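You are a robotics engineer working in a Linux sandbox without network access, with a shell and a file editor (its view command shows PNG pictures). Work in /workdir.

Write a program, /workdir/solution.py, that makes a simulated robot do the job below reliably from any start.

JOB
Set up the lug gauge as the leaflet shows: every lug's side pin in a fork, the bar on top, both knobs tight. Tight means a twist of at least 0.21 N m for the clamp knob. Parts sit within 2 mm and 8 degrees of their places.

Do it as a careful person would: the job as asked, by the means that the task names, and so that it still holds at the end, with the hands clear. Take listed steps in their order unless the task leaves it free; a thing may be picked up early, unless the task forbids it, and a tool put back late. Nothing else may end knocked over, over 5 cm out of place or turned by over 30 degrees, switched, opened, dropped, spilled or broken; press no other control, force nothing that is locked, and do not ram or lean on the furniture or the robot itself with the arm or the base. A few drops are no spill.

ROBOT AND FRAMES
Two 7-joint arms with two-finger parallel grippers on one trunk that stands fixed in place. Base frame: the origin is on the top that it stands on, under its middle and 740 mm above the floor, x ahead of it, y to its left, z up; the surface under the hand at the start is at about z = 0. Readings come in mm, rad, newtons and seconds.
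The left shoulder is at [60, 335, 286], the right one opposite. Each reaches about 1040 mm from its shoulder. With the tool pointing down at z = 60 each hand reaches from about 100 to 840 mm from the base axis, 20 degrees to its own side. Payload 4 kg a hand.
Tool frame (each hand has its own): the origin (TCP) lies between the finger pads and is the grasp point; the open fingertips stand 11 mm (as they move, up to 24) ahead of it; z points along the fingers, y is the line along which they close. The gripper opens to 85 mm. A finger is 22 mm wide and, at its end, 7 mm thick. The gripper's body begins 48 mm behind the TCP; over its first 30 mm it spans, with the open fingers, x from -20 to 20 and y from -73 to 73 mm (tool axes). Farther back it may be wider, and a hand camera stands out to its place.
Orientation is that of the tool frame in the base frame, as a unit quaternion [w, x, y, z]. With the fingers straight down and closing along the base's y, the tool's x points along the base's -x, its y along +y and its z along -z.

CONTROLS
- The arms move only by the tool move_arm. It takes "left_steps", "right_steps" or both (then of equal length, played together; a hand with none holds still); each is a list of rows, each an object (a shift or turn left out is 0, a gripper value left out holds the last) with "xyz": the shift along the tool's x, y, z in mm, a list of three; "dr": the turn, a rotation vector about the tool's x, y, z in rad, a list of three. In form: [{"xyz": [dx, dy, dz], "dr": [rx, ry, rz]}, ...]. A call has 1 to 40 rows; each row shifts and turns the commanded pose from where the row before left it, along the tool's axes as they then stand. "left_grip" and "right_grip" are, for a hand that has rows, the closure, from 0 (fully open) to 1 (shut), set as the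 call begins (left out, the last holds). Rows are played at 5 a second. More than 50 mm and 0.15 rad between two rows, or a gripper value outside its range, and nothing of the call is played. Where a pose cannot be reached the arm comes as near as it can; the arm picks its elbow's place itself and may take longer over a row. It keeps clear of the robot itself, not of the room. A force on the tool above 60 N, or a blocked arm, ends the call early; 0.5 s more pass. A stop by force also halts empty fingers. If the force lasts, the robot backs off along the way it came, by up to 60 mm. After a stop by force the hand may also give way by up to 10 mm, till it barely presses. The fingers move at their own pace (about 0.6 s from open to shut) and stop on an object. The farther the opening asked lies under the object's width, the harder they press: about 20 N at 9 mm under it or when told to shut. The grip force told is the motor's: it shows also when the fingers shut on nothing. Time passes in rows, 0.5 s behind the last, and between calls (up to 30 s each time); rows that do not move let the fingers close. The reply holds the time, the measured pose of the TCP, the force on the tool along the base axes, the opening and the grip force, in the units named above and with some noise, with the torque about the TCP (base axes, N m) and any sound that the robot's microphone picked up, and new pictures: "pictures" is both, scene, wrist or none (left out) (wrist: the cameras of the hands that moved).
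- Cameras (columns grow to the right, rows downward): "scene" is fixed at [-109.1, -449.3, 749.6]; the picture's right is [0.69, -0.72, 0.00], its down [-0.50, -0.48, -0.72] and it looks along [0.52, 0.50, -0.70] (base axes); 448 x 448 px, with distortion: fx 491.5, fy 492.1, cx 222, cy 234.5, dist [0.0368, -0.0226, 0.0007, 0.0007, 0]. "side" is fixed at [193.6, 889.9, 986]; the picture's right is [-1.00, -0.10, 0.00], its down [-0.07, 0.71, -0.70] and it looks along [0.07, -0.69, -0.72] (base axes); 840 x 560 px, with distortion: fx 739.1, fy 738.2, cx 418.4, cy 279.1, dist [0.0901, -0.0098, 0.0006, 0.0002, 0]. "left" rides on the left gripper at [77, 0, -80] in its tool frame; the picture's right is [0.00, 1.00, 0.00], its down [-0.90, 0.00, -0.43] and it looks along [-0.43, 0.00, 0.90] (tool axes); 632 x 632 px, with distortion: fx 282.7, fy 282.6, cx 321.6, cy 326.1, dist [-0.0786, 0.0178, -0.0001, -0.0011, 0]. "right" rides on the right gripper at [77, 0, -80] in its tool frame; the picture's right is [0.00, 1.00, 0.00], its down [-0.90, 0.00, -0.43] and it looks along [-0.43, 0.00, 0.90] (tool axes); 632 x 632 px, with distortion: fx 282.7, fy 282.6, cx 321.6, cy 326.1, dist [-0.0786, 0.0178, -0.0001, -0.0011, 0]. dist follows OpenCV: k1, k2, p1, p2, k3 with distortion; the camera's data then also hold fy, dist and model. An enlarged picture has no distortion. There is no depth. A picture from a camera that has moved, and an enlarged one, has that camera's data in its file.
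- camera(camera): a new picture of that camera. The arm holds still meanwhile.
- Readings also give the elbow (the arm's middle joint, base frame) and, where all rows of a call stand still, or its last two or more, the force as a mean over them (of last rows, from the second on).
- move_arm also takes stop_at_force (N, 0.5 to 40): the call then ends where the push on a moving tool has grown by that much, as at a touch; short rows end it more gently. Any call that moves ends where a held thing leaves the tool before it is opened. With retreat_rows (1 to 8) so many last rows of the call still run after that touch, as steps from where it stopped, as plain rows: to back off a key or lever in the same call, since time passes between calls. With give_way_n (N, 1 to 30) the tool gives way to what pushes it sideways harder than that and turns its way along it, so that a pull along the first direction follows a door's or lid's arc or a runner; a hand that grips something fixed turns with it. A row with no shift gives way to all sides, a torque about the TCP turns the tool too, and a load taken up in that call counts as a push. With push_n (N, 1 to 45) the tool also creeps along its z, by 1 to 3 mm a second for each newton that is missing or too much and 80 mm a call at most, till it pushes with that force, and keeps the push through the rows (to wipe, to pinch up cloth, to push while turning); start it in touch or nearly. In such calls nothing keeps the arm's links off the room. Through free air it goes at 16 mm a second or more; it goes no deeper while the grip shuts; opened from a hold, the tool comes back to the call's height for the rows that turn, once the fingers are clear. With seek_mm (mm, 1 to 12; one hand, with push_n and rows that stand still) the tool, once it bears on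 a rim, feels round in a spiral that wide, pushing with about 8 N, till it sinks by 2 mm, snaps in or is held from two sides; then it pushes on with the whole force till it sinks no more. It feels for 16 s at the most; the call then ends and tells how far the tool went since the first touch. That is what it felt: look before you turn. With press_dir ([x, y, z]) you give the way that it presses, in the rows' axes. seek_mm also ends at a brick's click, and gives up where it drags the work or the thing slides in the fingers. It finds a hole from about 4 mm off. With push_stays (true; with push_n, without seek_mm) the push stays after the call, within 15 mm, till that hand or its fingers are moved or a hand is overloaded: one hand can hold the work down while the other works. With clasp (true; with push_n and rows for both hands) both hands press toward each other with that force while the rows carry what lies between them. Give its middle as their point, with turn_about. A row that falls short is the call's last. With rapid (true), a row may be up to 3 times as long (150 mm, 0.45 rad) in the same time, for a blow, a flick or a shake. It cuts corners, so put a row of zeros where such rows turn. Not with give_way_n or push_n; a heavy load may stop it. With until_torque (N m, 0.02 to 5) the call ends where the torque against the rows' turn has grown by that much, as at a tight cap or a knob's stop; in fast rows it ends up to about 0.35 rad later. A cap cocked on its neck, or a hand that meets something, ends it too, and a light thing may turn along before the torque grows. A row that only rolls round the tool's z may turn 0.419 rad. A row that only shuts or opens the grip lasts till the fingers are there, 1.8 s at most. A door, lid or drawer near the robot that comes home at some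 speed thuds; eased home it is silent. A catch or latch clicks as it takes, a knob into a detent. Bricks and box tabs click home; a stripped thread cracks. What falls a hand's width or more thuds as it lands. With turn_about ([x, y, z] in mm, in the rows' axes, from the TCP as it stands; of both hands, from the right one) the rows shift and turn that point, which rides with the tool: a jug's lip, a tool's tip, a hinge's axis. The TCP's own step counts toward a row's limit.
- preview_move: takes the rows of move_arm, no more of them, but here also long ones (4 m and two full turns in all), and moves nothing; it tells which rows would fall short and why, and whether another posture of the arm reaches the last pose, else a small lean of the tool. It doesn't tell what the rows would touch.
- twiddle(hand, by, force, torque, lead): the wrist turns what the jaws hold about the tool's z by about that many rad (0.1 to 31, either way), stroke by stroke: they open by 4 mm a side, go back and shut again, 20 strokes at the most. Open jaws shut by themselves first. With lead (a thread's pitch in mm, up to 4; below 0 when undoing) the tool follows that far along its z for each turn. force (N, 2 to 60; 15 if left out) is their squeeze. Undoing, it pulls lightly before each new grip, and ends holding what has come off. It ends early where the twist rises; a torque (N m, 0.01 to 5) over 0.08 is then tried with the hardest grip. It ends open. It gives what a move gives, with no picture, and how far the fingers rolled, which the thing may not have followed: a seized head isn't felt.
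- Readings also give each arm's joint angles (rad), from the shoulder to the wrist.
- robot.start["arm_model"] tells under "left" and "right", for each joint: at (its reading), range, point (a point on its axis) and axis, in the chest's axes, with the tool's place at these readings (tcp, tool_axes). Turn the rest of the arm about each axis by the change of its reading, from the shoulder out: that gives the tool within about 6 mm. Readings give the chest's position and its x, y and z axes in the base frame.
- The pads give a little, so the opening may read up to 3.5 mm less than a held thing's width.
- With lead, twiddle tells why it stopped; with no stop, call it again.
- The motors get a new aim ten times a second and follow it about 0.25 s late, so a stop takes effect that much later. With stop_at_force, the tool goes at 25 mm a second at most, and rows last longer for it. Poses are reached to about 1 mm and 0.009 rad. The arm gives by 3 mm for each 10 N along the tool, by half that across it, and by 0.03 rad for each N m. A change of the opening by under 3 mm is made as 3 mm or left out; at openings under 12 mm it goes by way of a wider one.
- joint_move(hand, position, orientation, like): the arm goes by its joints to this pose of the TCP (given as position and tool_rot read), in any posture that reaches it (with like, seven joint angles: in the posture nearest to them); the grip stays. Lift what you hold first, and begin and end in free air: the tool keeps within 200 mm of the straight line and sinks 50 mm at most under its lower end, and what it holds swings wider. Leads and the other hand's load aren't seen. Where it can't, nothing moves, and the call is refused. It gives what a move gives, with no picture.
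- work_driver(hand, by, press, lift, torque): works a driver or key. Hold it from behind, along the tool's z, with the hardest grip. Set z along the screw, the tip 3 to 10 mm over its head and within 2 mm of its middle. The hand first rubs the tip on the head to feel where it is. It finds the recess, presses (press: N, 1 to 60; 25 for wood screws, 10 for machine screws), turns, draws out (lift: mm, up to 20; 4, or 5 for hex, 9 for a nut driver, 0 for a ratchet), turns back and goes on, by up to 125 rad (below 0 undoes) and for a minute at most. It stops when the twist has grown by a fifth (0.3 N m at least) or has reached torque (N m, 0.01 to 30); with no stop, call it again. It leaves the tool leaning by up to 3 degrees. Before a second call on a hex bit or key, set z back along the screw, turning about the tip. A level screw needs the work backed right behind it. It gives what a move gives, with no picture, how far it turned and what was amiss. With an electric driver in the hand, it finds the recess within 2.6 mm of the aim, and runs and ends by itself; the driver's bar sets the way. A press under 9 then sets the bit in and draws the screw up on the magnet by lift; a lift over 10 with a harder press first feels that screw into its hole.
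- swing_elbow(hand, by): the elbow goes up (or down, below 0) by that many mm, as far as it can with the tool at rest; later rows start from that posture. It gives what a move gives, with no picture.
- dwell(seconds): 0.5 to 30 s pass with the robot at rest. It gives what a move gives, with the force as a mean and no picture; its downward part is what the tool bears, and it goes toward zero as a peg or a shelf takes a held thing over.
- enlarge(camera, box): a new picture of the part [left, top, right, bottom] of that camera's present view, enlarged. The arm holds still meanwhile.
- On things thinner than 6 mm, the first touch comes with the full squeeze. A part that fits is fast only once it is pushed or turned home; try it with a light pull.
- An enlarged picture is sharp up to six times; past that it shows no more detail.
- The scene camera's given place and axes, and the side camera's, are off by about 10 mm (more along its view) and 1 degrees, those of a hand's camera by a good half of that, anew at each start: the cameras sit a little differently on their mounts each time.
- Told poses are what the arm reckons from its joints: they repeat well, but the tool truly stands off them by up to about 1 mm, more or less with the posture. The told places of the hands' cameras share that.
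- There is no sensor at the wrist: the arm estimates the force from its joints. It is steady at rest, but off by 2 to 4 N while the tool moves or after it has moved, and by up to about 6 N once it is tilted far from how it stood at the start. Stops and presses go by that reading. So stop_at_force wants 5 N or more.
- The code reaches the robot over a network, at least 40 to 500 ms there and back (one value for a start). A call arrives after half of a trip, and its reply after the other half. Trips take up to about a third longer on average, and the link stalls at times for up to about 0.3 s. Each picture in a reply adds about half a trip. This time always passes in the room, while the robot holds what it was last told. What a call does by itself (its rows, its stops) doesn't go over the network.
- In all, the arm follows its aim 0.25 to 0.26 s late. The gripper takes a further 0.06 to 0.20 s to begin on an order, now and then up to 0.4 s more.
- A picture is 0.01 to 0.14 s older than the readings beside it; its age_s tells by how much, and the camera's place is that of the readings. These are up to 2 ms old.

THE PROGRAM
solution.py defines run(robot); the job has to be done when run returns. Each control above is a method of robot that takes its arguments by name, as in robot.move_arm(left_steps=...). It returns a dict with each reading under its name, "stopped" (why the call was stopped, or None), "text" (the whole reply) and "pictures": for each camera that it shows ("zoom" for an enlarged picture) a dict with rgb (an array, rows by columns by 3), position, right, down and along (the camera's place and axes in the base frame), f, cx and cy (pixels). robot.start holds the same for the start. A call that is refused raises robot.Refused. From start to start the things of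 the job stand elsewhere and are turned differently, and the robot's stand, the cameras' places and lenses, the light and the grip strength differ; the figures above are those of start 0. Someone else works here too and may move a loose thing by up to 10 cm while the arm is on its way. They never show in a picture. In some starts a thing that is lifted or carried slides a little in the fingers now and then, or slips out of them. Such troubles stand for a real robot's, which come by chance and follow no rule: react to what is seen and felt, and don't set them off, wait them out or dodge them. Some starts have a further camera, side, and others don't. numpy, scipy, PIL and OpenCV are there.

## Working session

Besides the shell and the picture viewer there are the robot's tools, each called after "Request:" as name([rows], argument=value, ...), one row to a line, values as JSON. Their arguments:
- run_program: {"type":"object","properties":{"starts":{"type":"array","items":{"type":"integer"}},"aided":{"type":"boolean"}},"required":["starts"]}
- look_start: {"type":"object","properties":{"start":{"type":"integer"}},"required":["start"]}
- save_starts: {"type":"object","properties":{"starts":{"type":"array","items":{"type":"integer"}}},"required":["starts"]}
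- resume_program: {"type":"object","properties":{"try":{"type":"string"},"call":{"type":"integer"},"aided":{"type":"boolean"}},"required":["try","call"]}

Start 0 reads:
time_s: 0.0
left_position: [432.3, 155.6, 330.4]
left_tool_rot: [-0.001, -0.001, 1.0, -0.001]
left_wrist_force: [0.0, 0.0, 0.0]
left_ft_torque: [0.0, 0.0, 0.0]
left_width: 85.2
left_finger_force: 0.0
left_joint angles: [-0.073, 0.318, -0.703, 1.484, 0.204, 1.415, 2.503]
left_elbow: [187.0, 346.1, 686.8]
right_position: [479.8, -255.5, 287.2]
right_tool_rot: [0.0, 0.0, 1.0, 0.0]
right_wrist_force: [0.0, 0.0, 0.0]
right_ft_torque: [0.0, 0.0, 0.0]
right_width: 85.2
right_finger_force: 0.0
right_joint angles: [-0.567, 0.576, -1.225, 1.536, 0.545, 1.415, 2.45]
right_elbow: [244.0, -458.0, 642.0]
chest position: [0.0, -0.1, 285.9]
chest axes: [[1.0, -0.0002, 0.0], [0.0002, 1.0, 0.0], [0.0, 0.0, 1.0]]
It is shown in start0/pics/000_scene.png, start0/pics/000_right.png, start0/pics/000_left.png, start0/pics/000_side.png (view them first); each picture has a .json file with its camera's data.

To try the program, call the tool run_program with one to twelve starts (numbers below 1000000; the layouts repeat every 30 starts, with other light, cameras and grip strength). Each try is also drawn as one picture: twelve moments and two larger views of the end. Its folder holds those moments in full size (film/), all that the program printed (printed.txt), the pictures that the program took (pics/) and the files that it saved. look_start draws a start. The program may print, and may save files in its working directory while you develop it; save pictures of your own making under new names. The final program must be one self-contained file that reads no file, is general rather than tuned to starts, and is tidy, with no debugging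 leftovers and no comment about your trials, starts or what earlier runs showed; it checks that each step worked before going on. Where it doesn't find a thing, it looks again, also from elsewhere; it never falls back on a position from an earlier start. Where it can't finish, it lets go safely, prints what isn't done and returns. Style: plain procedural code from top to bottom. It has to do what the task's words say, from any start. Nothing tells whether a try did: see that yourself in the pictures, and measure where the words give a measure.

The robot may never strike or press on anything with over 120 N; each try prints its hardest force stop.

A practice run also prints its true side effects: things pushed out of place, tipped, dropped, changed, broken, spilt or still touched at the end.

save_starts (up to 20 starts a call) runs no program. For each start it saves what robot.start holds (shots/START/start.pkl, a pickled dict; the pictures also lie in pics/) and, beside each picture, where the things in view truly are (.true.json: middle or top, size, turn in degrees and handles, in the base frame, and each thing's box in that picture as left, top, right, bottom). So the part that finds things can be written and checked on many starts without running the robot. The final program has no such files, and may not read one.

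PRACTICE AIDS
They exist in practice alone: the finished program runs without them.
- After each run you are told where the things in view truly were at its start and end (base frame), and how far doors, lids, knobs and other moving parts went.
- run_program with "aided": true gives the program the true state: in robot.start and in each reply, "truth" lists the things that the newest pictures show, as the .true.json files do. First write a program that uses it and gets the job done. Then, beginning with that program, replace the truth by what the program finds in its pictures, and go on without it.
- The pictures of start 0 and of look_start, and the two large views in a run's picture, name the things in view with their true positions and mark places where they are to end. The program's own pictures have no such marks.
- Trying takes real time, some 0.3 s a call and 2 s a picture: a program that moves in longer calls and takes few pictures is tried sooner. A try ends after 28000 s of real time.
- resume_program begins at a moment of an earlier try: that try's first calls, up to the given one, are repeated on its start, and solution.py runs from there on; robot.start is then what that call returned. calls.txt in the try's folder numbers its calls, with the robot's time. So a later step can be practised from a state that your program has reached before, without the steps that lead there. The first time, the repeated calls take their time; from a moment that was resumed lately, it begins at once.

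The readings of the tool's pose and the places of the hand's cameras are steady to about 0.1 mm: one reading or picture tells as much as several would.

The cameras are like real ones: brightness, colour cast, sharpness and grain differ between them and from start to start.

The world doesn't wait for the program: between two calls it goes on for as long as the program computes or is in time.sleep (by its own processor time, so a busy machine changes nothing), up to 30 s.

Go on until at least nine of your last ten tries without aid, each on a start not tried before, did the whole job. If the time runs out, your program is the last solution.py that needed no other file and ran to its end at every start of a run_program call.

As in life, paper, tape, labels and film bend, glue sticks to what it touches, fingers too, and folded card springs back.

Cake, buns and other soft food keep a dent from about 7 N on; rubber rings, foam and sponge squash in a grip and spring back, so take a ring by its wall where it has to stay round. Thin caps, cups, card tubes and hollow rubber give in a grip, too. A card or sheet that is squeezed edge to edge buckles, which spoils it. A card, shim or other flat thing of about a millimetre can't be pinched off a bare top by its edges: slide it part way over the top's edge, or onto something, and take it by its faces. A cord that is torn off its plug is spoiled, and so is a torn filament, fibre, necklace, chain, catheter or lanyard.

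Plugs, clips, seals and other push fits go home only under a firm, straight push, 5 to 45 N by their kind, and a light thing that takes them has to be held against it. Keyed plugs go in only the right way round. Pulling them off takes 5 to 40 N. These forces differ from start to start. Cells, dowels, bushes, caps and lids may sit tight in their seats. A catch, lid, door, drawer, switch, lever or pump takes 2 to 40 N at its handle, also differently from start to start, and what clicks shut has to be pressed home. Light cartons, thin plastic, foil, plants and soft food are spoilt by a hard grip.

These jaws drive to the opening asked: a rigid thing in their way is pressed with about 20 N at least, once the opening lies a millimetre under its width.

```bash
cd /workdir; ls -laR . | head -60; cat start0/pics/*.json; nproc; python3 -c "import cv2, scipy, numpy, sys; print(cv2.__version__, scipy.__version__, numpy.__version__, sys.version)"
```

```text
.:
total 16
drwxr-xr-x  4 agent agent 4096 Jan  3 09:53 .
drwxr-xr-x 22 root  root  4096 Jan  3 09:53 ..
drwxr-xr-x  2 agent agent 4096 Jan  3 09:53 pics
drwxr-xr-x  3 agent agent 4096 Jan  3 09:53 start0

./pics:
total 8
drwxr-xr-x 2 agent agent 4096 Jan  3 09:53 .
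drwxr-xr-x 4 agent agent 4096 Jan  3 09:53 ..

./start0:
total 12
drwxr-xr-x 3 agent agent 4096 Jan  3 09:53 .
drwxr-xr-x 4 agent agent 4096 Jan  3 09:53 ..
drwxr-xr-x 2 agent agent 4096 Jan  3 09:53 pics

./start0/pics:
total 1884
drwxr-xr-x 2 agent agent   4096 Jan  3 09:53 .
drwxr-xr-x 3 agent agent   4096 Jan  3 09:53 ..
-rw-r--r-- 1 agent agent    272 Jan  1  1970 000_left.json
-rw-r--r-- 1 agent agent 595605 Jan  1  1970 000_left.png
-rw-r--r-- 1 agent agent    272 Jan  1  1970 000_right.json
-rw-r--r-- 1 agent agent 486846 Jan  1  1970 000_right.png
-rw-r--r-- 1 agent agent    273 Jan  1  1970 000_scene.json
-rw-r--r-- 1 agent agent 291828 Jan  1  1970 000_scene.png
-rw-r--r-- 1 agent agent    273 Jan  1  1970 000_side.json
-rw-r--r-- 1 agent agent 523416 Jan  1  1970 000_side.png
{"position": [355.4, 155.9, 409.4], "right": [-0.002, 1.0, -0.0008], "down": [0.9035, 0.0021, 0.4286], "along": [0.4286, 0.0001, -0.9035], "f": 282.7, "cx": 321.6, "cy": 326.1, "fy": 282.6, "dist": [-0.0786, 0.0178, -0.0001, -0.0011, 0], "model": "radial", "age_s": 0.093}{"position": [403.5, -254.7, 368.4], "right": [0.0006, 1.0, 0.0014], "down": [0.9028, -0.0012, 0.4301], "along": [0.4301, 0.001, -0.9028], "f": 282.7, "cx": 321.6, "cy": 326.1, "fy": 282.6, "dist": [-0.0786, 0.0178, -0.0001, -0.0011, 0], "model": "radial", "age_s": 0.107}{"position": [-109.1, -449.3, 749.6], "right": [0.6925, -0.7214, 0.0], "down": [-0.5042, -0.484, -0.7152], "along": [0.516, 0.4953, -0.6989], "f": 491.5, "cx": 222.0, "cy": 234.5, "fy": 492.1, "dist": [0.0368, -0.0226, 0.0007, 0.0007, 0], "model": "radial", "age_s": 0.116}{"position": [193.6, 889.9, 986.0], "right": [-0.9951, -0.0991, 0.0], "down": [-0.0711, 0.7144, -0.6961], "along": [0.069, -0.6927, -0.7179], "f": 739.1, "cx": 418.4, "cy": 279.1, "fy":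 738.2, "dist": [0.0901, -0.0098, 0.0006, 0.0002, 0], "model": "radial", "age_s": 0.105}2
4.12.0 1.16.1 2.3.5 3.13.15 (main, Aug  5 2026, 12:25:43) [GCC 15.3.0]
```

View /workdir/start0/pics/000_scene.png

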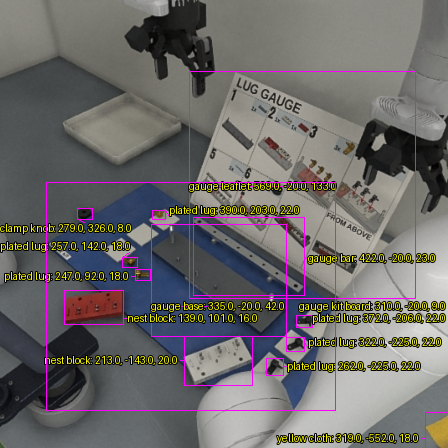

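View /workdir/start0/pics/000_right.png

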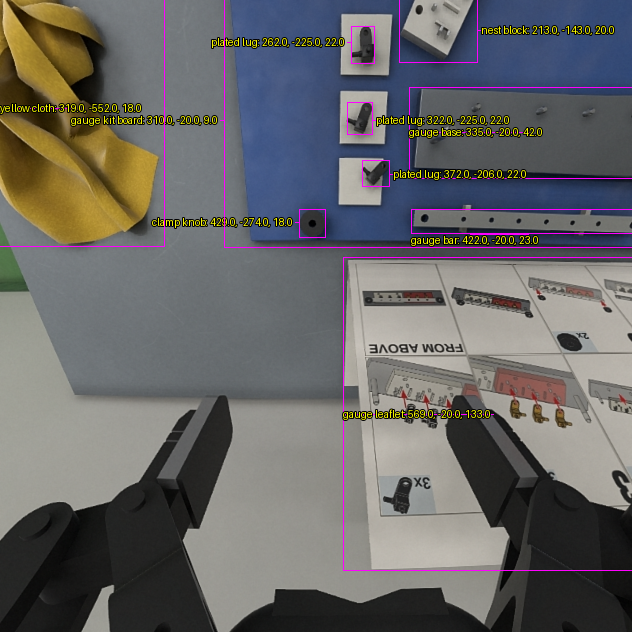

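View /workdir/start0/pics/000_left.png

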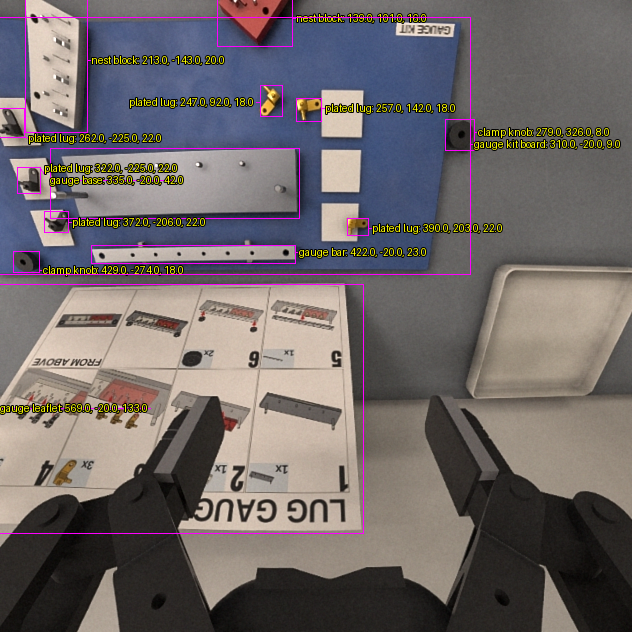

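View /workdir/start0/pics/000_side.png

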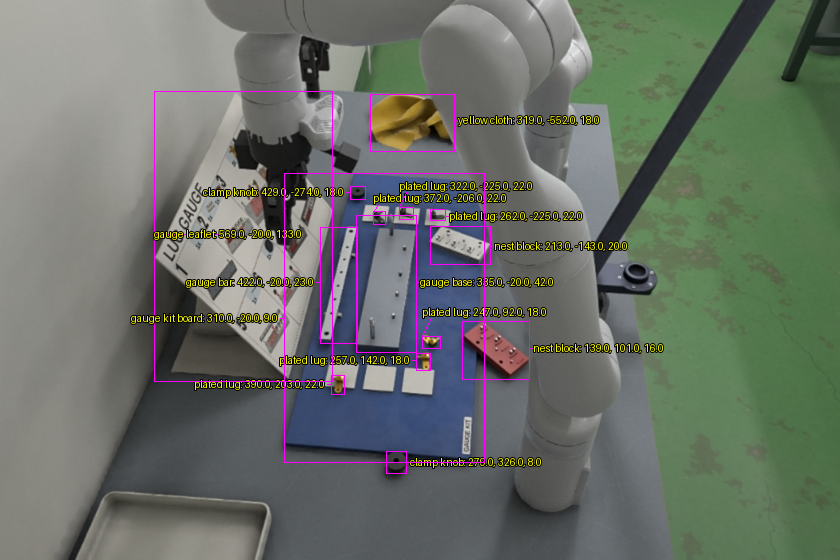

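Request:
save_starts(starts=[0,1,2,3,4,5,6,7,8,9,10,11,12,13,14,15,16,17,18,19])

```text
shots/0: start.pkl, pics/000_scene.true.json, pics/000_right.true.json, pics/000_left.true.json, pics/000_side.true.json
shots/1: start.pkl, pics/000_scene.true.json, pics/000_right.true.json, pics/000_left.true.json, pics/000_side.true.json
shots/2: start.pkl, pics/000_scene.true.json, pics/000_right.true.json, pics/000_left.true.json, pics/000_side.true.json
shots/3: start.pkl, pics/000_scene.true.json, pics/000_right.true.json, pics/000_left.true.json, pics/000_side.true.json
shots/4: start.pkl, pics/000_scene.true.json, pics/000_right.true.json, pics/000_left.true.json, pics/000_side.true.json
shots/5: start.pkl, pics/000_scene.true.json, pics/000_right.true.json, pics/000_left.true.json, pics/000_side.true.json
shots/6: start.pkl, pics/000_scene.true.json, pics/000_right.true.json, pics/000_left.true.json, pics/000_side.true.json
shots/7: start.pkl, pics/000_scene.true.json, pics/000_right.true.json, pics/000_left.true.json, pics/000_side.true.json
shots/8: start.pkl, pics/000_scene.true.json, pics/000_right.true.json, pics/000_left.true.json, pics/000_side.true.json
shots/9: start.pkl, pics/000_scene.true.json, pics/000_right.true.json, pics/000_left.true.json, pics/000_side.true.json
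shots/10: start.pkl, pics/000_scene.true.json, pics/000_right.true.json, pics/000_left.true.json, pics/000_side.true.json
shots/11: start.pkl, pics/000_scene.true.json, pics/000_right.true.json, pics/000_left.true.json, pics/000_side.true.json
shots/12: start.pkl, pics/000_scene.true.json, pics/000_right.true.json, pics/000_left.true.json, pics/000_side.true.json
shots/13: start.pkl, pics/000_scene.true.json, pics/000_right.true.json, pics/000_left.true.json, pics/000_side.true.json
shots/14: start.pkl, pics/000_scene.true.json, pics/000_right.true.json, pics/000_left.true.json, pics/000_side.true.json
shots/15: start.pkl, pics/000_scene.true.json, pics/000_right.true.json, pics/000_left.true.json, pics/000_side.true.json
shots/16: start.pkl, pics/000_scene.true.json, pics/000_right.true.json, pics/000_left.true.json, pics/000_side.true.json
shots/17: start.pkl, pics/000_scene.true.json, pics/000_right.true.json, pics/000_left.true.json, pics/000_side.true.json
shots/18: start.pkl, pics/000_scene.true.json, pics/000_right.true.json, pics/000_left.true.json, pics/000_side.true.json
shots/19: start.pkl, pics/000_scene.true.json, pics/000_right.true.json, pics/000_left.true.json, pics/000_side.true.json
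```

Request:
look_start(start=1)

```text
time_s: 0.0
left_position: [418.1, 192.0, 274.6]
left_tool_rot: [0.001, 0.0, 1.0, -0.001]
left_wrist_force: [0.0, 0.0, 0.0]
left_ft_torque: [0.0, 0.0, 0.0]
left_width: 85.0
left_finger_force: 0.0
left_joint angles: [-0.159, 0.281, -0.674, 1.705, 0.185, 1.218, 2.583]
left_elbow: [171.1, 355.0, 691.0]
right_position: [431.2, -160.8, 319.5]
right_tool_rot: [0.0, 0.0, 1.0, 0.001]
right_wrist_force: [0.0, 0.0, 0.0]
right_ft_torque: [0.0, 0.0, 0.0]
right_width: 85.0
right_finger_force: 0.1
right_joint angles: [-0.124, 0.325, -0.756, 1.52, 0.223, 1.382, 2.494]
right_elbow: [188.0, -353.0, 686.1]
chest position: [-0.0, -0.1, 286.0]
chest axes: [[1.0, 0.0, 0.0], [0.0, 1.0, 0.0], [0.0, 0.0, 1.0]]
pictures: runs/002_start1/pics/000_scene.png, runs/002_start1/pics/000_right.png, runs/002_start1/pics/000_left.png, runs/002_start1/pics/000_side.png
```

Request:
save_starts(starts=[20,21,22,23,24,25,26,27,28,29])

```text
shots/20: start.pkl, pics/000_scene.true.json, pics/000_right.true.json, pics/000_left.true.json, pics/000_side.true.json
shots/21: start.pkl, pics/000_scene.true.json, pics/000_right.true.json, pics/000_left.true.json, pics/000_side.true.json
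shots/22: start.pkl, pics/000_scene.true.json, pics/000_right.true.json, pics/000_left.true.json, pics/000_side.true.json
shots/23: start.pkl, pics/000_scene.true.json, pics/000_right.true.json, pics/000_left.true.json, pics/000_side.true.json
shots/24: start.pkl, pics/000_scene.true.json, pics/000_right.true.json, pics/000_left.true.json, pics/000_side.true.json
shots/25: start.pkl, pics/000_scene.true.json, pics/000_right.true.json, pics/000_left.true.json, pics/000_side.true.json
shots/26: start.pkl, pics/000_scene.true.json, pics/000_right.true.json, pics/000_left.true.json, pics/000_side.true.json
shots/27: start.pkl, pics/000_scene.true.json, pics/000_right.true.json, pics/000_left.true.json, pics/000_side.true.json
shots/28: start.pkl, pics/000_scene.true.json, pics/000_right.true.json, pics/000_left.true.json, pics/000_side.true.json
shots/29: start.pkl, pics/000_scene.true.json, pics/000_right.true.json, pics/000_left.true.json, pics/000_side.true.json
```

```bash
cd /workdir; cat shots/0/pics/000_left.true.json; echo; python3 -c "
import pickle
s=pickle.load(open('shots/0/start.pkl','rb'))
for k,v in s.items():
    if k=='pictures':
        for c,p in v.items(): print(c,{a:(b.shape if hasattr(b,'shape') else b) for a,b in p.items()})
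    else: print(k,repr(v)[:2500])
"
```

```text
{"time_s": 0.0, "things": [{"name": "gauge base", "centre": [335.0, -20.0, 42.0], "size": [290.0, 72.0, 64.0], "yaw": -90.0, "tilt": 0, "foot_top_z": [10.0, 74.0], "box": [50, 148, 299, 218]}, {"name": "plated lug", "centre": [247.0, 92.0, 18.0], "size": [27.0, 21.0, 16.0], "yaw": -46.0, "tilt": 0, "foot_top_z": [10.0, 26.0], "box": [260, 85, 282, 116]}, {"name": "plated lug", "centre": [257.0, 142.0, 18.0], "size": [27.0, 21.0, 16.0], "yaw": 98.0, "tilt": 0, "foot_top_z": [10.0, 26.0], "box": [296, 98, 321, 121]}, {"name": "plated lug", "centre": [390.0, 203.0, 22.0], "size": [27.0, 21.0, 16.0], "yaw": 88.0, "tilt": 0, "foot_top_z": [14.0, 30.0], "box": [347, 218, 368, 235]}, {"name": "nest block", "centre": [139.0, 101.0, 16.0], "size": [104.0, 49.0, 20.0], "yaw": 140.0, "tilt": 7, "foot_top_z": [0.0, 32.0], "box": [217, -5, 292, 46]}, {"name": "plated lug", "centre": [372.0, -206.0, 22.0], "size": [27.0, 21.0, 16.0], "yaw": 137.0, "tilt": 0, "foot_top_z": [14.0, 30.0], "box": [44, 211, 68, 232]}, {"name": "plated lug", "centre": [322.0, -225.0, 22.0], "size": [27.0, 21.0, 16.0], "yaw": 160.0, "tilt": 0, "foot_top_z": [14.0, 30.0], "box": [17, 167, 40, 193]}, {"name": "plated lug", "centre": [262.0, -225.0, 22.0], "size": [27.0, 21.0, 16.0], "yaw": -174.0, "tilt": 0, "foot_top_z": [14.0, 30.0], "box": [-2, 108, 24, 137]}, {"name": "nest block", "centre": [213.0, -143.0, 20.0], "size": [104.0, 49.0, 20.0], "yaw": -23.0, "tilt": 0, "foot_top_z": [10.0, 30.0], "box": [25, -7, 87, 132]}, {"name": "gauge bar", "centre": [422.0, -20.0, 23.0], "size": [280.0, 18.0, 10.0], "yaw": -90.0, "tilt": 0, "foot_top_z": [18.0, 28.0], "box": [91, 245, 295, 263]}, {"name": "clamp knob", "centre": [279.0, 326.0, 8.0], "size": [30.0, 30.0, 15.0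], "yaw": 0.0, "tilt": 0, "foot_top_z": [0.0, 15.0], "box": [445, 119, 474, 150]}, {"name": "clamp knob", "centre": [429.0, -274.0, 18.0], "size": [30.0, 30.0, 15.0], "yaw": -16.0, "tilt": 0, "foot_top_z": [10.0, 25.0], "box": [13, 251, 39, 272]}, {"name": "gauge leaflet", "centre": [569.0, -20.0, 133.0], "size": [420.0, 193.0, 265.0], "yaw": -90.0, "tilt": 0, "foot_top_z": [0.0, 265.0], "box": [-11, 284, 363, 533]}, {"name": "gauge kit board", "centre": [310.0, -20.0, 9.0], "size": [660.0, 280.0, 18.0], "yaw": -90.0, "tilt": 0, "foot_top_z": [0.0, 18.0], "box": [-14, 17, 470, 274]}, {"name": "yellow cloth", "centre": [319.0, -552.0, 18.0], "corners": [[445.0, -598.0, 11.0], [426.0, -484.0, 18.0], [207.0, -527.0, 5.0], [228.0, -593.0, 1.0]], "top_z": 64.0, "own_corners": [[252.0, -486.0, 1.0], [216.0, -571.0, 21.0], [419.0, -581.0, 3.0], [354.0, -450.0, 1.0]], "lies_open": 0.34}]}
stopped None
text 'time_s: 0.0\nleft_position: [432.3, 155.6, 330.4]\nleft_tool_rot: [-0.001, -0.001, 1.0, -0.001]\nleft_wrist_force: [0.0, 0.0, 0.0]\nleft_ft_torque: [0.0, 0.0, 0.0]\nleft_width: 85.2\nleft_finger_force: 0.0\nleft_joint angles: [-0.073, 0.318, -0.703, 1.484, 0.204, 1.415, 2.503]\nleft_elbow: [187.0, 346.1, 686.8]\nright_position: [479.8, -255.5, 287.2]\nright_tool_rot: [0.0, 0.0, 1.0, 0.0]\nright_wrist_force: [0.0, 0.0, 0.0]\nright_ft_torque: [0.0, 0.0, 0.0]\nright_width: 85.2\nright_finger_force: 0.0\nright_joint angles: [-0.567, 0.576, -1.225, 1.536, 0.545, 1.415, 2.45]\nright_elbow: [244.0, -458.0, 642.0]\nchest position: [0.0, -0.1, 285.9]\nchest axes: [[1.0, -0.0002, 0.0], [0.0002, 1.0, 0.0], [0.0, 0.0, 1.0]]'
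time_s 0.0
left_position [432.3, 155.6, 330.4]
left_tool_rot [-0.001, -0.001, 1.0, -0.001]
left_wrist_force [0.0, 0.0, 0.0]
left_ft_torque [0.0, 0.0, 0.0]
left_width 85.2
left_finger_force 0.0
left_joint angles [-0.073, 0.318, -0.703, 1.484, 0.204, 1.415, 2.503]
left_elbow [187.0, 346.1, 686.8]
right_position [479.8, -255.5, 287.2]
right_tool_rot [0.0, 0.0, 1.0, 0.0]
right_wrist_force [0.0, 0.0, 0.0]
right_ft_torque [0.0, 0.0, 0.0]
right_width 85.2
right_finger_force 0.0
right_joint angles [-0.567, 0.576, -1.225, 1.536, 0.545, 1.415, 2.45]
right_elbow [244.0, -458.0, 642.0]
chest position [0.0, -0.1, 285.9]
chest axes [[1.0, -0.0002, 0.0], [0.0002, 1.0, 0.0], [0.0, 0.0, 1.0]]
scene {'position': (3,), 'right': (3,), 'down': (3,), 'along': (3,), 'f': 491.5, 'cx': 222.0, 'cy': 234.5, 'fy': 492.1, 'dist': (5,), 'model': 'radial', 'age_s': 0.116, 'rgb': (448, 448, 3)}
right {'position': (3,), 'right': (3,), 'down': (3,), 'along': (3,), 'f': 282.7, 'cx': 321.6, 'cy': 326.1, 'fy': 282.6, 'dist': (5,), 'model': 'radial', 'age_s': 0.107, 'rgb': (632, 632, 3)}
left {'position': (3,), 'right': (3,), 'down': (3,), 'along': (3,), 'f': 282.7, 'cx': 321.6, 'cy': 326.1, 'fy': 282.6, 'dist': (5,), 'model': 'radial', 'age_s': 0.093, 'rgb': (632, 632, 3)}
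side {'position': (3,), 'right': (3,), 'down': (3,), 'along': (3,), 'f': 739.1, 'cx': 418.4, 'cy': 279.1, 'fy': 738.2, 'dist': (5,), 'model': 'radial', 'age_s': 0.105, 'rgb': (560, 840, 3)}
arm_model {'left': {'at': [-0.07383, 0.31713, -0.70302, 1.48336, 0.20368, 1.41599, 2.50333], 'range': [[-3.05433, 3.05433], [-2.19911, 2.19911], [-3.05433, 3.05433], [0.03491, 2.53073], [-3.05433, 3.05433], [-2.04204, 2.04204], [-3.05433, 3.05433]], 'point': [[60.0, 330.0, -128.3], [59.6, 335.4, 0.0], [124.6, 346.6, 199.9], [186.5, 346.3, 401.1], [348.6, 218.8, 370.3], [432.6, 156.4, 353.9], [432.4, 156.0, 186.5]], 'axis': [[0.0, 0.0, -1.0], [-0.0738, 0.9973, 0.0], [0.311, 0.023, 0.9501], [0.5564, 0.8061, -0.2016], [0.7947, -0.5871, -0.1541], [0.5939, 0.8045, -0.0019], [-0.001, -0.0016, -1.0]], 'slides': [False, False, False, False, False, False, False], 'tcp': [432.2, 155.8, 44.4], 'tool_axes': [[-1.0, -0.0023, 0.001], [-0.0023, 1.0, -0.0016], [-0.001, -0.0016, -1.0]]}, 'right': {'at': [-0.56741, 0.57509, -1.22522, 1.53554, 0.54454, 1.41459, 2.44992], 'range': [[-3.05433, 3.05433], [-2.19911, 2.19911], [-3.05433, 3.05433], [0.03491, 2.53073], [-3.05433, 3.05433], [-2.04204, 2.04204], [-3.05433, 3.05433]], 'point': [[60.0, -330.0, -128.3], [57.1, -334.5, 0.0], [150.2, -401.4, 176.6], [243.6, -458.4, 356.4], [399.1, -322.6, 327.4], [479.7, -255.7, 311.0], [479.7, -255.5, 143.6]], 'axis': [[0.0, 0.0, 1.0], [0.5375, 0.8433, 0.0], [-0.4587, 0.2924, -0.8391], [-0.4837, 0.71, 0.5118], [-0.7611, -0.63, 0.1546], [-0.6376, 0.7703, 0.0], [-0.0007, -0.0006, 1.0]], 'slides': [False, False, False, False, False, False, False], 'tcp': [479.8, -255.4, 1.5], 'tool_axes': [[-1.0, 0.0003, -0.0007], [0.0003, 1.0, 0.0006], [0.0007, 0.0006, -1.0]]}}
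```

```bash
cd /workdir; cat > tl.py <<'EOF'
import json,glob,sys
def truth(s):
    out=[]
    for f in sorted(glob.glob(f'shots/{s}/pics/*.true.json')):
        for t in json.load(open(f))['things']:
            if not any(o['name']==t['name'] and o['centre']==t['centre'] for o in out): out.append(t)
    return sorted(out,key=lambda t:t['name'])
if __name__=='__main__':
    for s in map(int,sys.argv[1:]):
        print('---',s)
        for t in truth(s):
            print('  ',t['name'],t['centre'],t.get('size'),t.get('yaw'),t.get('tilt'),t.get('foot_top_z'))
EOF
python3 tl.py 0 1 2 3 4 5 6 7 8 9
```

```text
--- 0
   clamp knob [279.0, 326.0, 8.0] [30.0, 30.0, 15.0] 0.0 0 [0.0, 15.0]
   clamp knob [429.0, -274.0, 18.0] [30.0, 30.0, 15.0] -16.0 0 [10.0, 25.0]
   gauge bar [422.0, -20.0, 23.0] [280.0, 18.0, 10.0] -90.0 0 [18.0, 28.0]
   gauge base [335.0, -20.0, 42.0] [290.0, 72.0, 64.0] -90.0 0 [10.0, 74.0]
   gauge kit board [310.0, -20.0, 9.0] [660.0, 280.0, 18.0] -90.0 0 [0.0, 18.0]
   gauge leaflet [569.0, -20.0, 133.0] [420.0, 193.0, 265.0] -90.0 0 [0.0, 265.0]
   nest block [139.0, 101.0, 16.0] [104.0, 49.0, 20.0] 140.0 7 [0.0, 32.0]
   nest block [213.0, -143.0, 20.0] [104.0, 49.0, 20.0] -23.0 0 [10.0, 30.0]
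   plated lug [247.0, 92.0, 18.0] [27.0, 21.0, 16.0] -46.0 0 [10.0, 26.0]
   plated lug [257.0, 142.0, 18.0] [27.0, 21.0, 16.0] 98.0 0 [10.0, 26.0]
   plated lug [390.0, 203.0, 22.0] [27.0, 21.0, 16.0] 88.0 0 [14.0, 30.0]
   plated lug [372.0, -206.0, 22.0] [27.0, 21.0, 16.0] 137.0 0 [14.0, 30.0]
   plated lug [322.0, -225.0, 22.0] [27.0, 21.0, 16.0] 160.0 0 [14.0, 30.0]
   plated lug [262.0, -225.0, 22.0] [27.0, 21.0, 16.0] -174.0 0 [14.0, 30.0]
   yellow cloth [319.0, -552.0, 18.0] None None None None
--- 1
   clamp knob [288.0, 274.0, 18.0] [30.0, 30.0, 15.0] -108.0 0 [10.0, 25.0]
   clamp knob [428.0, -330.0, 9.0] [30.0, 30.0, 15.0] 54.0 15 [-3.0, 22.0]
   gauge bar [447.0, 16.0, 23.0] [280.0, 18.0, 10.0] -85.0 0 [18.0, 28.0]
   gauge base [361.0, 8.0, 42.0] [290.0, 72.0, 64.0] -85.0 0 [10.0, 74.0]
   gauge kit board [336.0, 5.0, 9.0] [660.0, 280.0, 18.0] -85.0 0 [0.0, 18.0]
   gauge leaflet [620.0, 48.0, 133.0] [420.0, 193.0, 265.0] -90.0 0 [0.0, 265.0]
   nest block [224.0, 111.0, 20.0] [104.0, 49.0, 20.0] 88.0 0 [10.0, 30.0]
   nest block [253.0, -125.0, 20.0] [104.0, 49.0, 20.0] -16.0 0 [10.0, 30.0]
   plated lug [402.0, 187.0, 22.0] [27.0, 21.0, 16.0] -113.0 0 [14.0, 30.0]
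   plated lug [448.0, 200.0, 18.0] [27.0, 21.0, 16.0] 65.0 0 [10.0, 26.0]
   plated lug [332.0, 191.0, 22.0] [27.0, 21.0, 16.0] -164.0 0 [14.0, 30.0]
   plated lug [471.0, -176.0, 18.0] [27.0, 21.0, 16.0] -86.0 0 [10.0, 26.0]
   plated lug [366.0, -197.0, 22.0] [27.0, 21.0, 16.0] 165.0 0 [14.0, 30.0]
   plated lug [306.0, -203.0, 22.0] [27.0, 21.0, 16.0] -169.0 0 [14.0, 30.0]
--- 2
   clamp knob [439.0, 446.0, 18.0] [30.0, 30.0, 15.0] 89.0 0 [10.0, 25.0]
   clamp knob [367.0, -224.0, 8.0] [30.0, 30.0, 15.0] -96.0 0 [0.0, 15.0]
   gauge bar [472.0, 130.0, 23.0] [280.0, 18.0, 10.0] -90.0 0 [18.0, 28.0]
   gauge base [385.0, 130.0, 42.0] [290.0, 72.0, 64.0] -90.0 0 [10.0, 74.0]
   gauge kit board [360.0, 130.0, 9.0] [660.0, 280.0, 18.0] -90.0 0 [0.0, 18.0]
   gauge leaflet [614.0, 33.0, 133.0] [420.0, 193.0, 265.0] -90.0 0 [0.0, 265.0]
   nest block [279.0, 238.0, 20.0] [104.0, 49.0, 20.0] 88.0 0 [10.0, 30.0]
   nest block [231.0, -22.0, 20.0] [104.0, 49.0, 20.0] -93.0 0 [10.0, 30.0]
   plated lug [474.0, 323.0, 18.0] [27.0, 21.0, 16.0] 90.0 0 [10.0, 26.0]
   plated lug [425.0, 318.0, 22.0] [27.0, 21.0, 16.0] 105.0 0 [14.0, 30.0]
   plated lug [312.0, 335.0, 22.0] [27.0, 21.0, 16.0] 174.0 0 [14.0, 30.0]
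   plated lug [319.0, -15.0, 18.0] [27.0, 21.0, 16.0] -146.0 0 [10.0, 26.0]
   plated lug [372.0, -75.0, 22.0] [27.0, 21.0, 16.0] 160.0 0 [14.0, 30.0]
   plated lug [292.0, -78.0, 22.0] [27.0, 21.0, 16.0] 103.0 0 [14.0, 30.0]
   white tray [605.0, 680.0, 15.0] [230.0, 230.0, 30.0] -90.0 0 [0.0, 30.0]
--- 3
   clamp knob [347.0, 345.0, 8.0] [30.0, 30.0, 15.0] -104.0 0 [0.0, 15.0]
   clamp knob [307.0, -270.0, 18.0] [30.0, 30.0, 15.0] -83.0 0 [10.0, 25.0]
   gauge bar [470.0, -6.0, 23.0] [280.0, 18.0, 10.0] -92.0 0 [18.0, 28.0]
   gauge base [383.0, -3.0, 42.0] [290.0, 72.0, 64.0] -92.0 0 [10.0, 74.0]
   gauge kit board [358.0, -2.0, 9.0] [660.0, 280.0, 18.0] -92.0 0 [0.0, 18.0]
   gauge leaflet [620.0, -20.0, 133.0] [420.0, 193.0, 265.0] -90.0 0 [0.0, 265.0]
   nest block [278.0, 75.0, 20.0] [104.0, 49.0, 20.0] -92.0 0 [10.0, 30.0]
   nest block [273.0, -74.0, 20.0] [104.0, 49.0, 20.0] -92.0 0 [10.0, 30.0]
   plated lug [443.0, 171.0, 22.0] [27.0, 21.0, 16.0] -23.0 0 [14.0, 30.0]
   plated lug [315.0, 162.0, 18.0] [27.0, 21.0, 16.0] -175.0 0 [10.0, 26.0]
   plated lug [389.0, 198.0, 22.0] [27.0, 21.0, 16.0] 174.0 0 [14.0, 30.0]
   plated lug [428.0, -209.0, 22.0] [27.0, 21.0, 16.0] -168.0 0 [14.0, 30.0]
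   plated lug [363.0, -207.0, 22.0] [27.0, 21.0, 16.0] 158.0 0 [14.0, 30.0]
   plated lug [308.0, -178.0, 22.0] [27.0, 21.0, 16.0] 0.0 0 [14.0, 30.0]
--- 4
   clamp knob [387.0, 294.0, 18.0] [30.0, 30.0, 15.0] 111.0 0 [10.0, 25.0]
   clamp knob [305.0, -323.0, 18.0] [30.0, 30.0, 15.0] -87.0 0 [10.0, 25.0]
   gauge bar [407.0, -13.0, 23.0] [280.0, 18.0, 10.0] -92.0 0 [18.0, 28.0]
   gauge base [320.0, -10.0, 42.0] [290.0, 72.0, 64.0] -92.0 0 [10.0, 74.0]
   gauge kit board [295.0, -10.0, 9.0] [660.0, 280.0, 18.0] -92.0 0 [0.0, 18.0]
   gauge leaflet [570.0, -20.0, 133.0] [420.0, 193.0, 265.0] -90.0 0 [0.0, 265.0]
   nest block [163.0, 163.0, 20.0] [104.0, 49.0, 20.0] -168.0 0 [10.0, 30.0]
   nest block [199.0, -82.0, 20.0] [104.0, 49.0, 20.0] 132.0 0 [10.0, 30.0]
   plated lug [363.0, 167.0, 22.0] [27.0, 21.0, 16.0] 17.0 0 [14.0, 30.0]
   plated lug [251.0, 146.0, 18.0] [27.0, 21.0, 16.0] 166.0 0 [10.0, 26.0]
   plated lug [254.0, 197.0, 22.0] [27.0, 21.0, 16.0] 172.0 0 [14.0, 30.0]
   plated lug [379.0, -216.0, 22.0] [27.0, 21.0, 16.0] -31.0 0 [14.0, 30.0]
   plated lug [289.0, -231.0, 22.0] [27.0, 21.0, 16.0] 171.0 0 [14.0, 30.0]
   plated lug [240.0, -213.0, 22.0] [27.0, 21.0, 16.0] -176.0 0 [14.0, 30.0]
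--- 5
   clamp knob [286.0, 348.0, 18.0] [30.0, 30.0, 15.0] -49.0 0 [10.0, 25.0]
   clamp knob [399.0, -337.0, 8.0] [30.0, 30.0, 15.0] -19.0 0 [0.0, 15.0]
   gauge bar [471.0, 48.0, 23.0] [280.0, 18.0, 10.0] -90.0 0 [18.0, 28.0]
   gauge base [384.0, 49.0, 42.0] [290.0, 72.0, 64.0] -90.0 0 [10.0, 74.0]
   gauge kit board [359.0, 49.0, 9.0] [660.0, 280.0, 18.0] -90.0 0 [0.0, 18.0]
   gauge leaflet [627.0, -3.0, 133.0] [420.0, 193.0, 265.0] -90.0 0 [0.0, 265.0]
   nest block [249.0, 145.0, 20.0] [104.0, 49.0, 20.0] 78.0 0 [10.0, 30.0]
   nest block [247.0, -77.0, 20.0] [104.0, 49.0, 20.0] 176.0 0 [10.0, 30.0]
   plated lug [294.0, 223.0, 22.0] [27.0, 21.0, 16.0] 172.0 22 [10.0, 34.0]
   plated lug [488.0, 231.0, 18.0] [27.0, 21.0, 16.0] 71.0 0 [10.0, 26.0]
   plated lug [311.0, 93.0, 18.0] [27.0, 21.0, 16.0] -90.0 0 [10.0, 26.0]
   plated lug [428.0, -168.0, 22.0] [27.0, 21.0, 16.0] -25.0 0 [14.0, 30.0]
   plated lug [482.0, -149.0, 18.0] [27.0, 21.0, 16.0] -92.0 0 [10.0, 26.0]
   plated lug [309.0, -156.0, 22.0] [27.0, 21.0, 16.0] -174.0 0 [14.0, 30.0]
   yellow cloth [369.0, -502.0, 18.0] None None None None
--- 6
   clamp knob [437.0, 296.0, 18.0] [30.0, 30.0, 15.0] -55.0 0 [10.0, 25.0]
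   clamp knob [352.0, -326.0, 8.0] [30.0, 30.0, 15.0] 51.0 0 [0.0, 15.0]
   gauge bar [422.0, 30.0, 23.0] [280.0, 18.0, 10.0] -90.0 0 [18.0, 28.0]
   gauge base [335.0, 30.0, 42.0] [290.0, 72.0, 64.0] -90.0 0 [10.0, 74.0]
   gauge kit board [310.0, 30.0, 9.0] [660.0, 280.0, 18.0] -90.0 0 [0.0, 18.0]
   gauge leaflet [570.0, 30.0, 133.0] [420.0, 193.0, 265.0] -90.0 0 [0.0, 265.0]
   nest block [154.0, 214.0, 18.0] [104.0, 49.0, 20.0] 162.0 8 [0.0, 35.0]
   nest block [203.0, 8.0, 20.0] [104.0, 49.0, 20.0] -146.0 0 [10.0, 30.0]
   plated lug [412.0, 249.0, 22.0] [27.0, 21.0, 16.0] -161.0 16 [10.0, 33.0]
   plated lug [322.0, 235.0, 22.0] [27.0, 21.0, 16.0] -160.0 0 [14.0, 30.0]
   plated lug [260.0, 134.0, 18.0] [27.0, 21.0, 16.0] 134.0 0 [10.0, 26.0]
   plated lug [258.0, -81.0, 18.0] [27.0, 21.0, 16.0] 15.0 0 [10.0, 26.0]
   plated lug [418.0, -162.0, 18.0] [27.0, 21.0, 16.0] -95.0 30 [5.0, 31.0]
   plated lug [247.0, -147.0, 22.0] [27.0, 21.0, 16.0] 150.0 0 [14.0, 30.0]
--- 7
   clamp knob [259.0, 363.0, 18.0] [30.0, 30.0, 15.0] 126.0 0 [10.0, 25.0]
   clamp knob [323.0, -240.0, 8.0] [30.0, 30.0, 15.0] 95.0 0 [0.0, 15.0]
   gauge bar [422.0, 130.0, 23.0] [280.0, 18.0, 10.0] -90.0 0 [18.0, 28.0]
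   gauge base [335.0, 130.0, 42.0] [290.0, 72.0, 64.0] -90.0 0 [10.0, 74.0]
   gauge kit board [310.0, 130.0, 9.0] [660.0, 280.0, 18.0] -90.0 0 [0.0, 18.0]
   gauge leaflet [572.0, 96.0, 133.0] [420.0, 193.0, 265.0] -90.0 0 [0.0, 265.0]
   nest block [208.0, 223.0, 20.0] [104.0, 49.0, 20.0] -148.0 0 [10.0, 30.0]
   nest block [183.0, -6.0, 20.0] [104.0, 49.0, 20.0] 102.0 0 [10.0, 30.0]
   plated lug [403.0, 331.0, 22.0] [27.0, 21.0, 16.0] -45.0 0 [14.0, 30.0]
   plated lug [322.0, 335.0, 22.0] [27.0, 21.0, 16.0] -160.0 0 [14.0, 30.0]
   plated lug [259.0, 295.0, 18.0] [27.0, 21.0, 16.0] 178.0 0 [10.0, 26.0]
   plated lug [419.0, -60.0, 18.0] [27.0, 21.0, 16.0] 91.0 0 [10.0, 26.0]
   plated lug [354.0, -77.0, 22.0] [27.0, 21.0, 16.0] -165.0 0 [14.0, 30.0]
   plated lug [255.0, 4.0, 18.0] [27.0, 21.0, 16.0] -139.0 0 [10.0, 26.0]
   white tray [555.0, 680.0, 15.0] [230.0, 230.0, 30.0] -90.0 0 [0.0, 30.0]
--- 8
   clamp knob [373.0, 352.0, 9.0] [30.0, 30.0, 15.0] 174.0 17 [-2.0, 21.0]
   clamp knob [308.0, -299.0, 18.0] [30.0, 30.0, 15.0] 80.0 0 [10.0, 25.0]
   gauge bar [411.0, 10.0, 23.0] [280.0, 18.0, 10.0] -92.0 0 [18.0, 28.0]
   gauge base [325.0, 14.0, 42.0] [290.0, 72.0, 64.0] -92.0 0 [10.0, 74.0]
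   gauge kit board [300.0, 15.0, 9.0] [660.0, 280.0, 18.0] -92.0 0 [0.0, 18.0]
   gauge leaflet [577.0, 45.0, 133.0] [420.0, 193.0, 265.0] -90.0 0 [0.0, 265.0]
   nest block [167.0, 245.0, 20.0] [104.0, 49.0, 20.0] -151.0 10 [0.0, 39.0]
   nest block [187.0, -96.0, 20.0] [104.0, 49.0, 20.0] -75.0 0 [10.0, 30.0]
   plated lug [412.0, 232.0, 21.0] [27.0, 21.0, 16.0] 123.0 26 [7.0, 36.0]
   plated lug [337.0, 199.0, 22.0] [27.0, 21.0, 16.0] 118.0 0 [14.0, 30.0]
   plated lug [274.0, 205.0, 22.0] [27.0, 21.0, 16.0] 90.0 0 [14.0, 30.0]
   plated lug [367.0, -193.0, 22.0] [27.0, 21.0, 16.0] -168.0 0 [14.0, 30.0]
   plated lug [321.0, -163.0, 22.0] [27.0, 21.0, 16.0] -25.0 0 [14.0, 30.0]
   plated lug [243.0, -188.0, 22.0] [27.0, 21.0, 16.0] -176.0 0 [14.0, 30.0]
--- 9
   clamp knob [309.0, 500.0, 18.0] [30.0, 30.0, 15.0] -23.0 0 [10.0, 25.0]
   clamp knob [300.0, -160.0, 9.0] [30.0, 30.0, 15.0] -72.0 18 [-3.0, 22.0]
   gauge bar [472.0, 180.0, 23.0] [280.0, 18.0, 10.0] -90.0 0 [18.0, 28.0]
   gauge base [385.0, 180.0, 42.0] [290.0, 72.0, 64.0] -90.0 0 [10.0, 74.0]
   gauge kit board [360.0, 180.0, 9.0] [660.0, 280.0, 18.0] -90.0 0 [0.0, 18.0]
   gauge leaflet [620.0, 180.0, 133.0] [420.0, 193.0, 265.0] -90.0 0 [0.0, 265.0]
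   nest block [252.0, 280.0, 20.0] [104.0, 49.0, 20.0] 86.0 0 [10.0, 30.0]
   nest block [254.0, 131.0, 20.0] [104.0, 49.0, 20.0] -155.0 0 [10.0, 30.0]
   plated lug [490.0, 384.0, 18.0] [27.0, 21.0, 16.0] -54.0 0 [10.0, 26.0]
   plated lug [346.0, 358.0, 22.0] [27.0, 21.0, 16.0] 111.0 27 [10.0, 34.0]
   plated lug [318.0, 226.0, 18.0] [27.0, 21.0, 16.0] 11.0 0 [10.0, 26.0]
   plated lug [313.0, 47.0, 18.0] [27.0, 21.0, 16.0] 166.0 0 [10.0, 26.0]
   plated lug [488.0, -25.0, 18.0] [27.0, 21.0, 16.0] -2.0 0 [10.0, 26.0]
   plated lug [320.0, -22.0, 22.0] [27.0, 21.0, 16.0] 18.0 0 [14.0, 30.0]
   yellow cloth [369.0, -352.0, 18.0] None None None None
```

```bash
cd /workdir; python3 -c "
import pickle,numpy as np,cv2
for k in range(2):
    ims=[]
    for s in range(k*15,k*15+15):
        d=pickle.load(open(f'shots/{s}/start.pkl','rb'))
        im=d['pictures']['scene']['rgb'].copy()
        im=cv2.resize(im,(400,400))
        cv2.putText(im,str(s)+(' side' if 'side' in d['pictures'] else ''),(5,25),0,0.8,(255,255,0),2)
        ims.append(im)
    g=np.vstack([np.hstack(ims[i*5:i*5+5]) for i in range(3)])
    cv2.imwrite(f'pics/scenes{k}.png',g[...,::-1])
"
```

```text
(no output)
```

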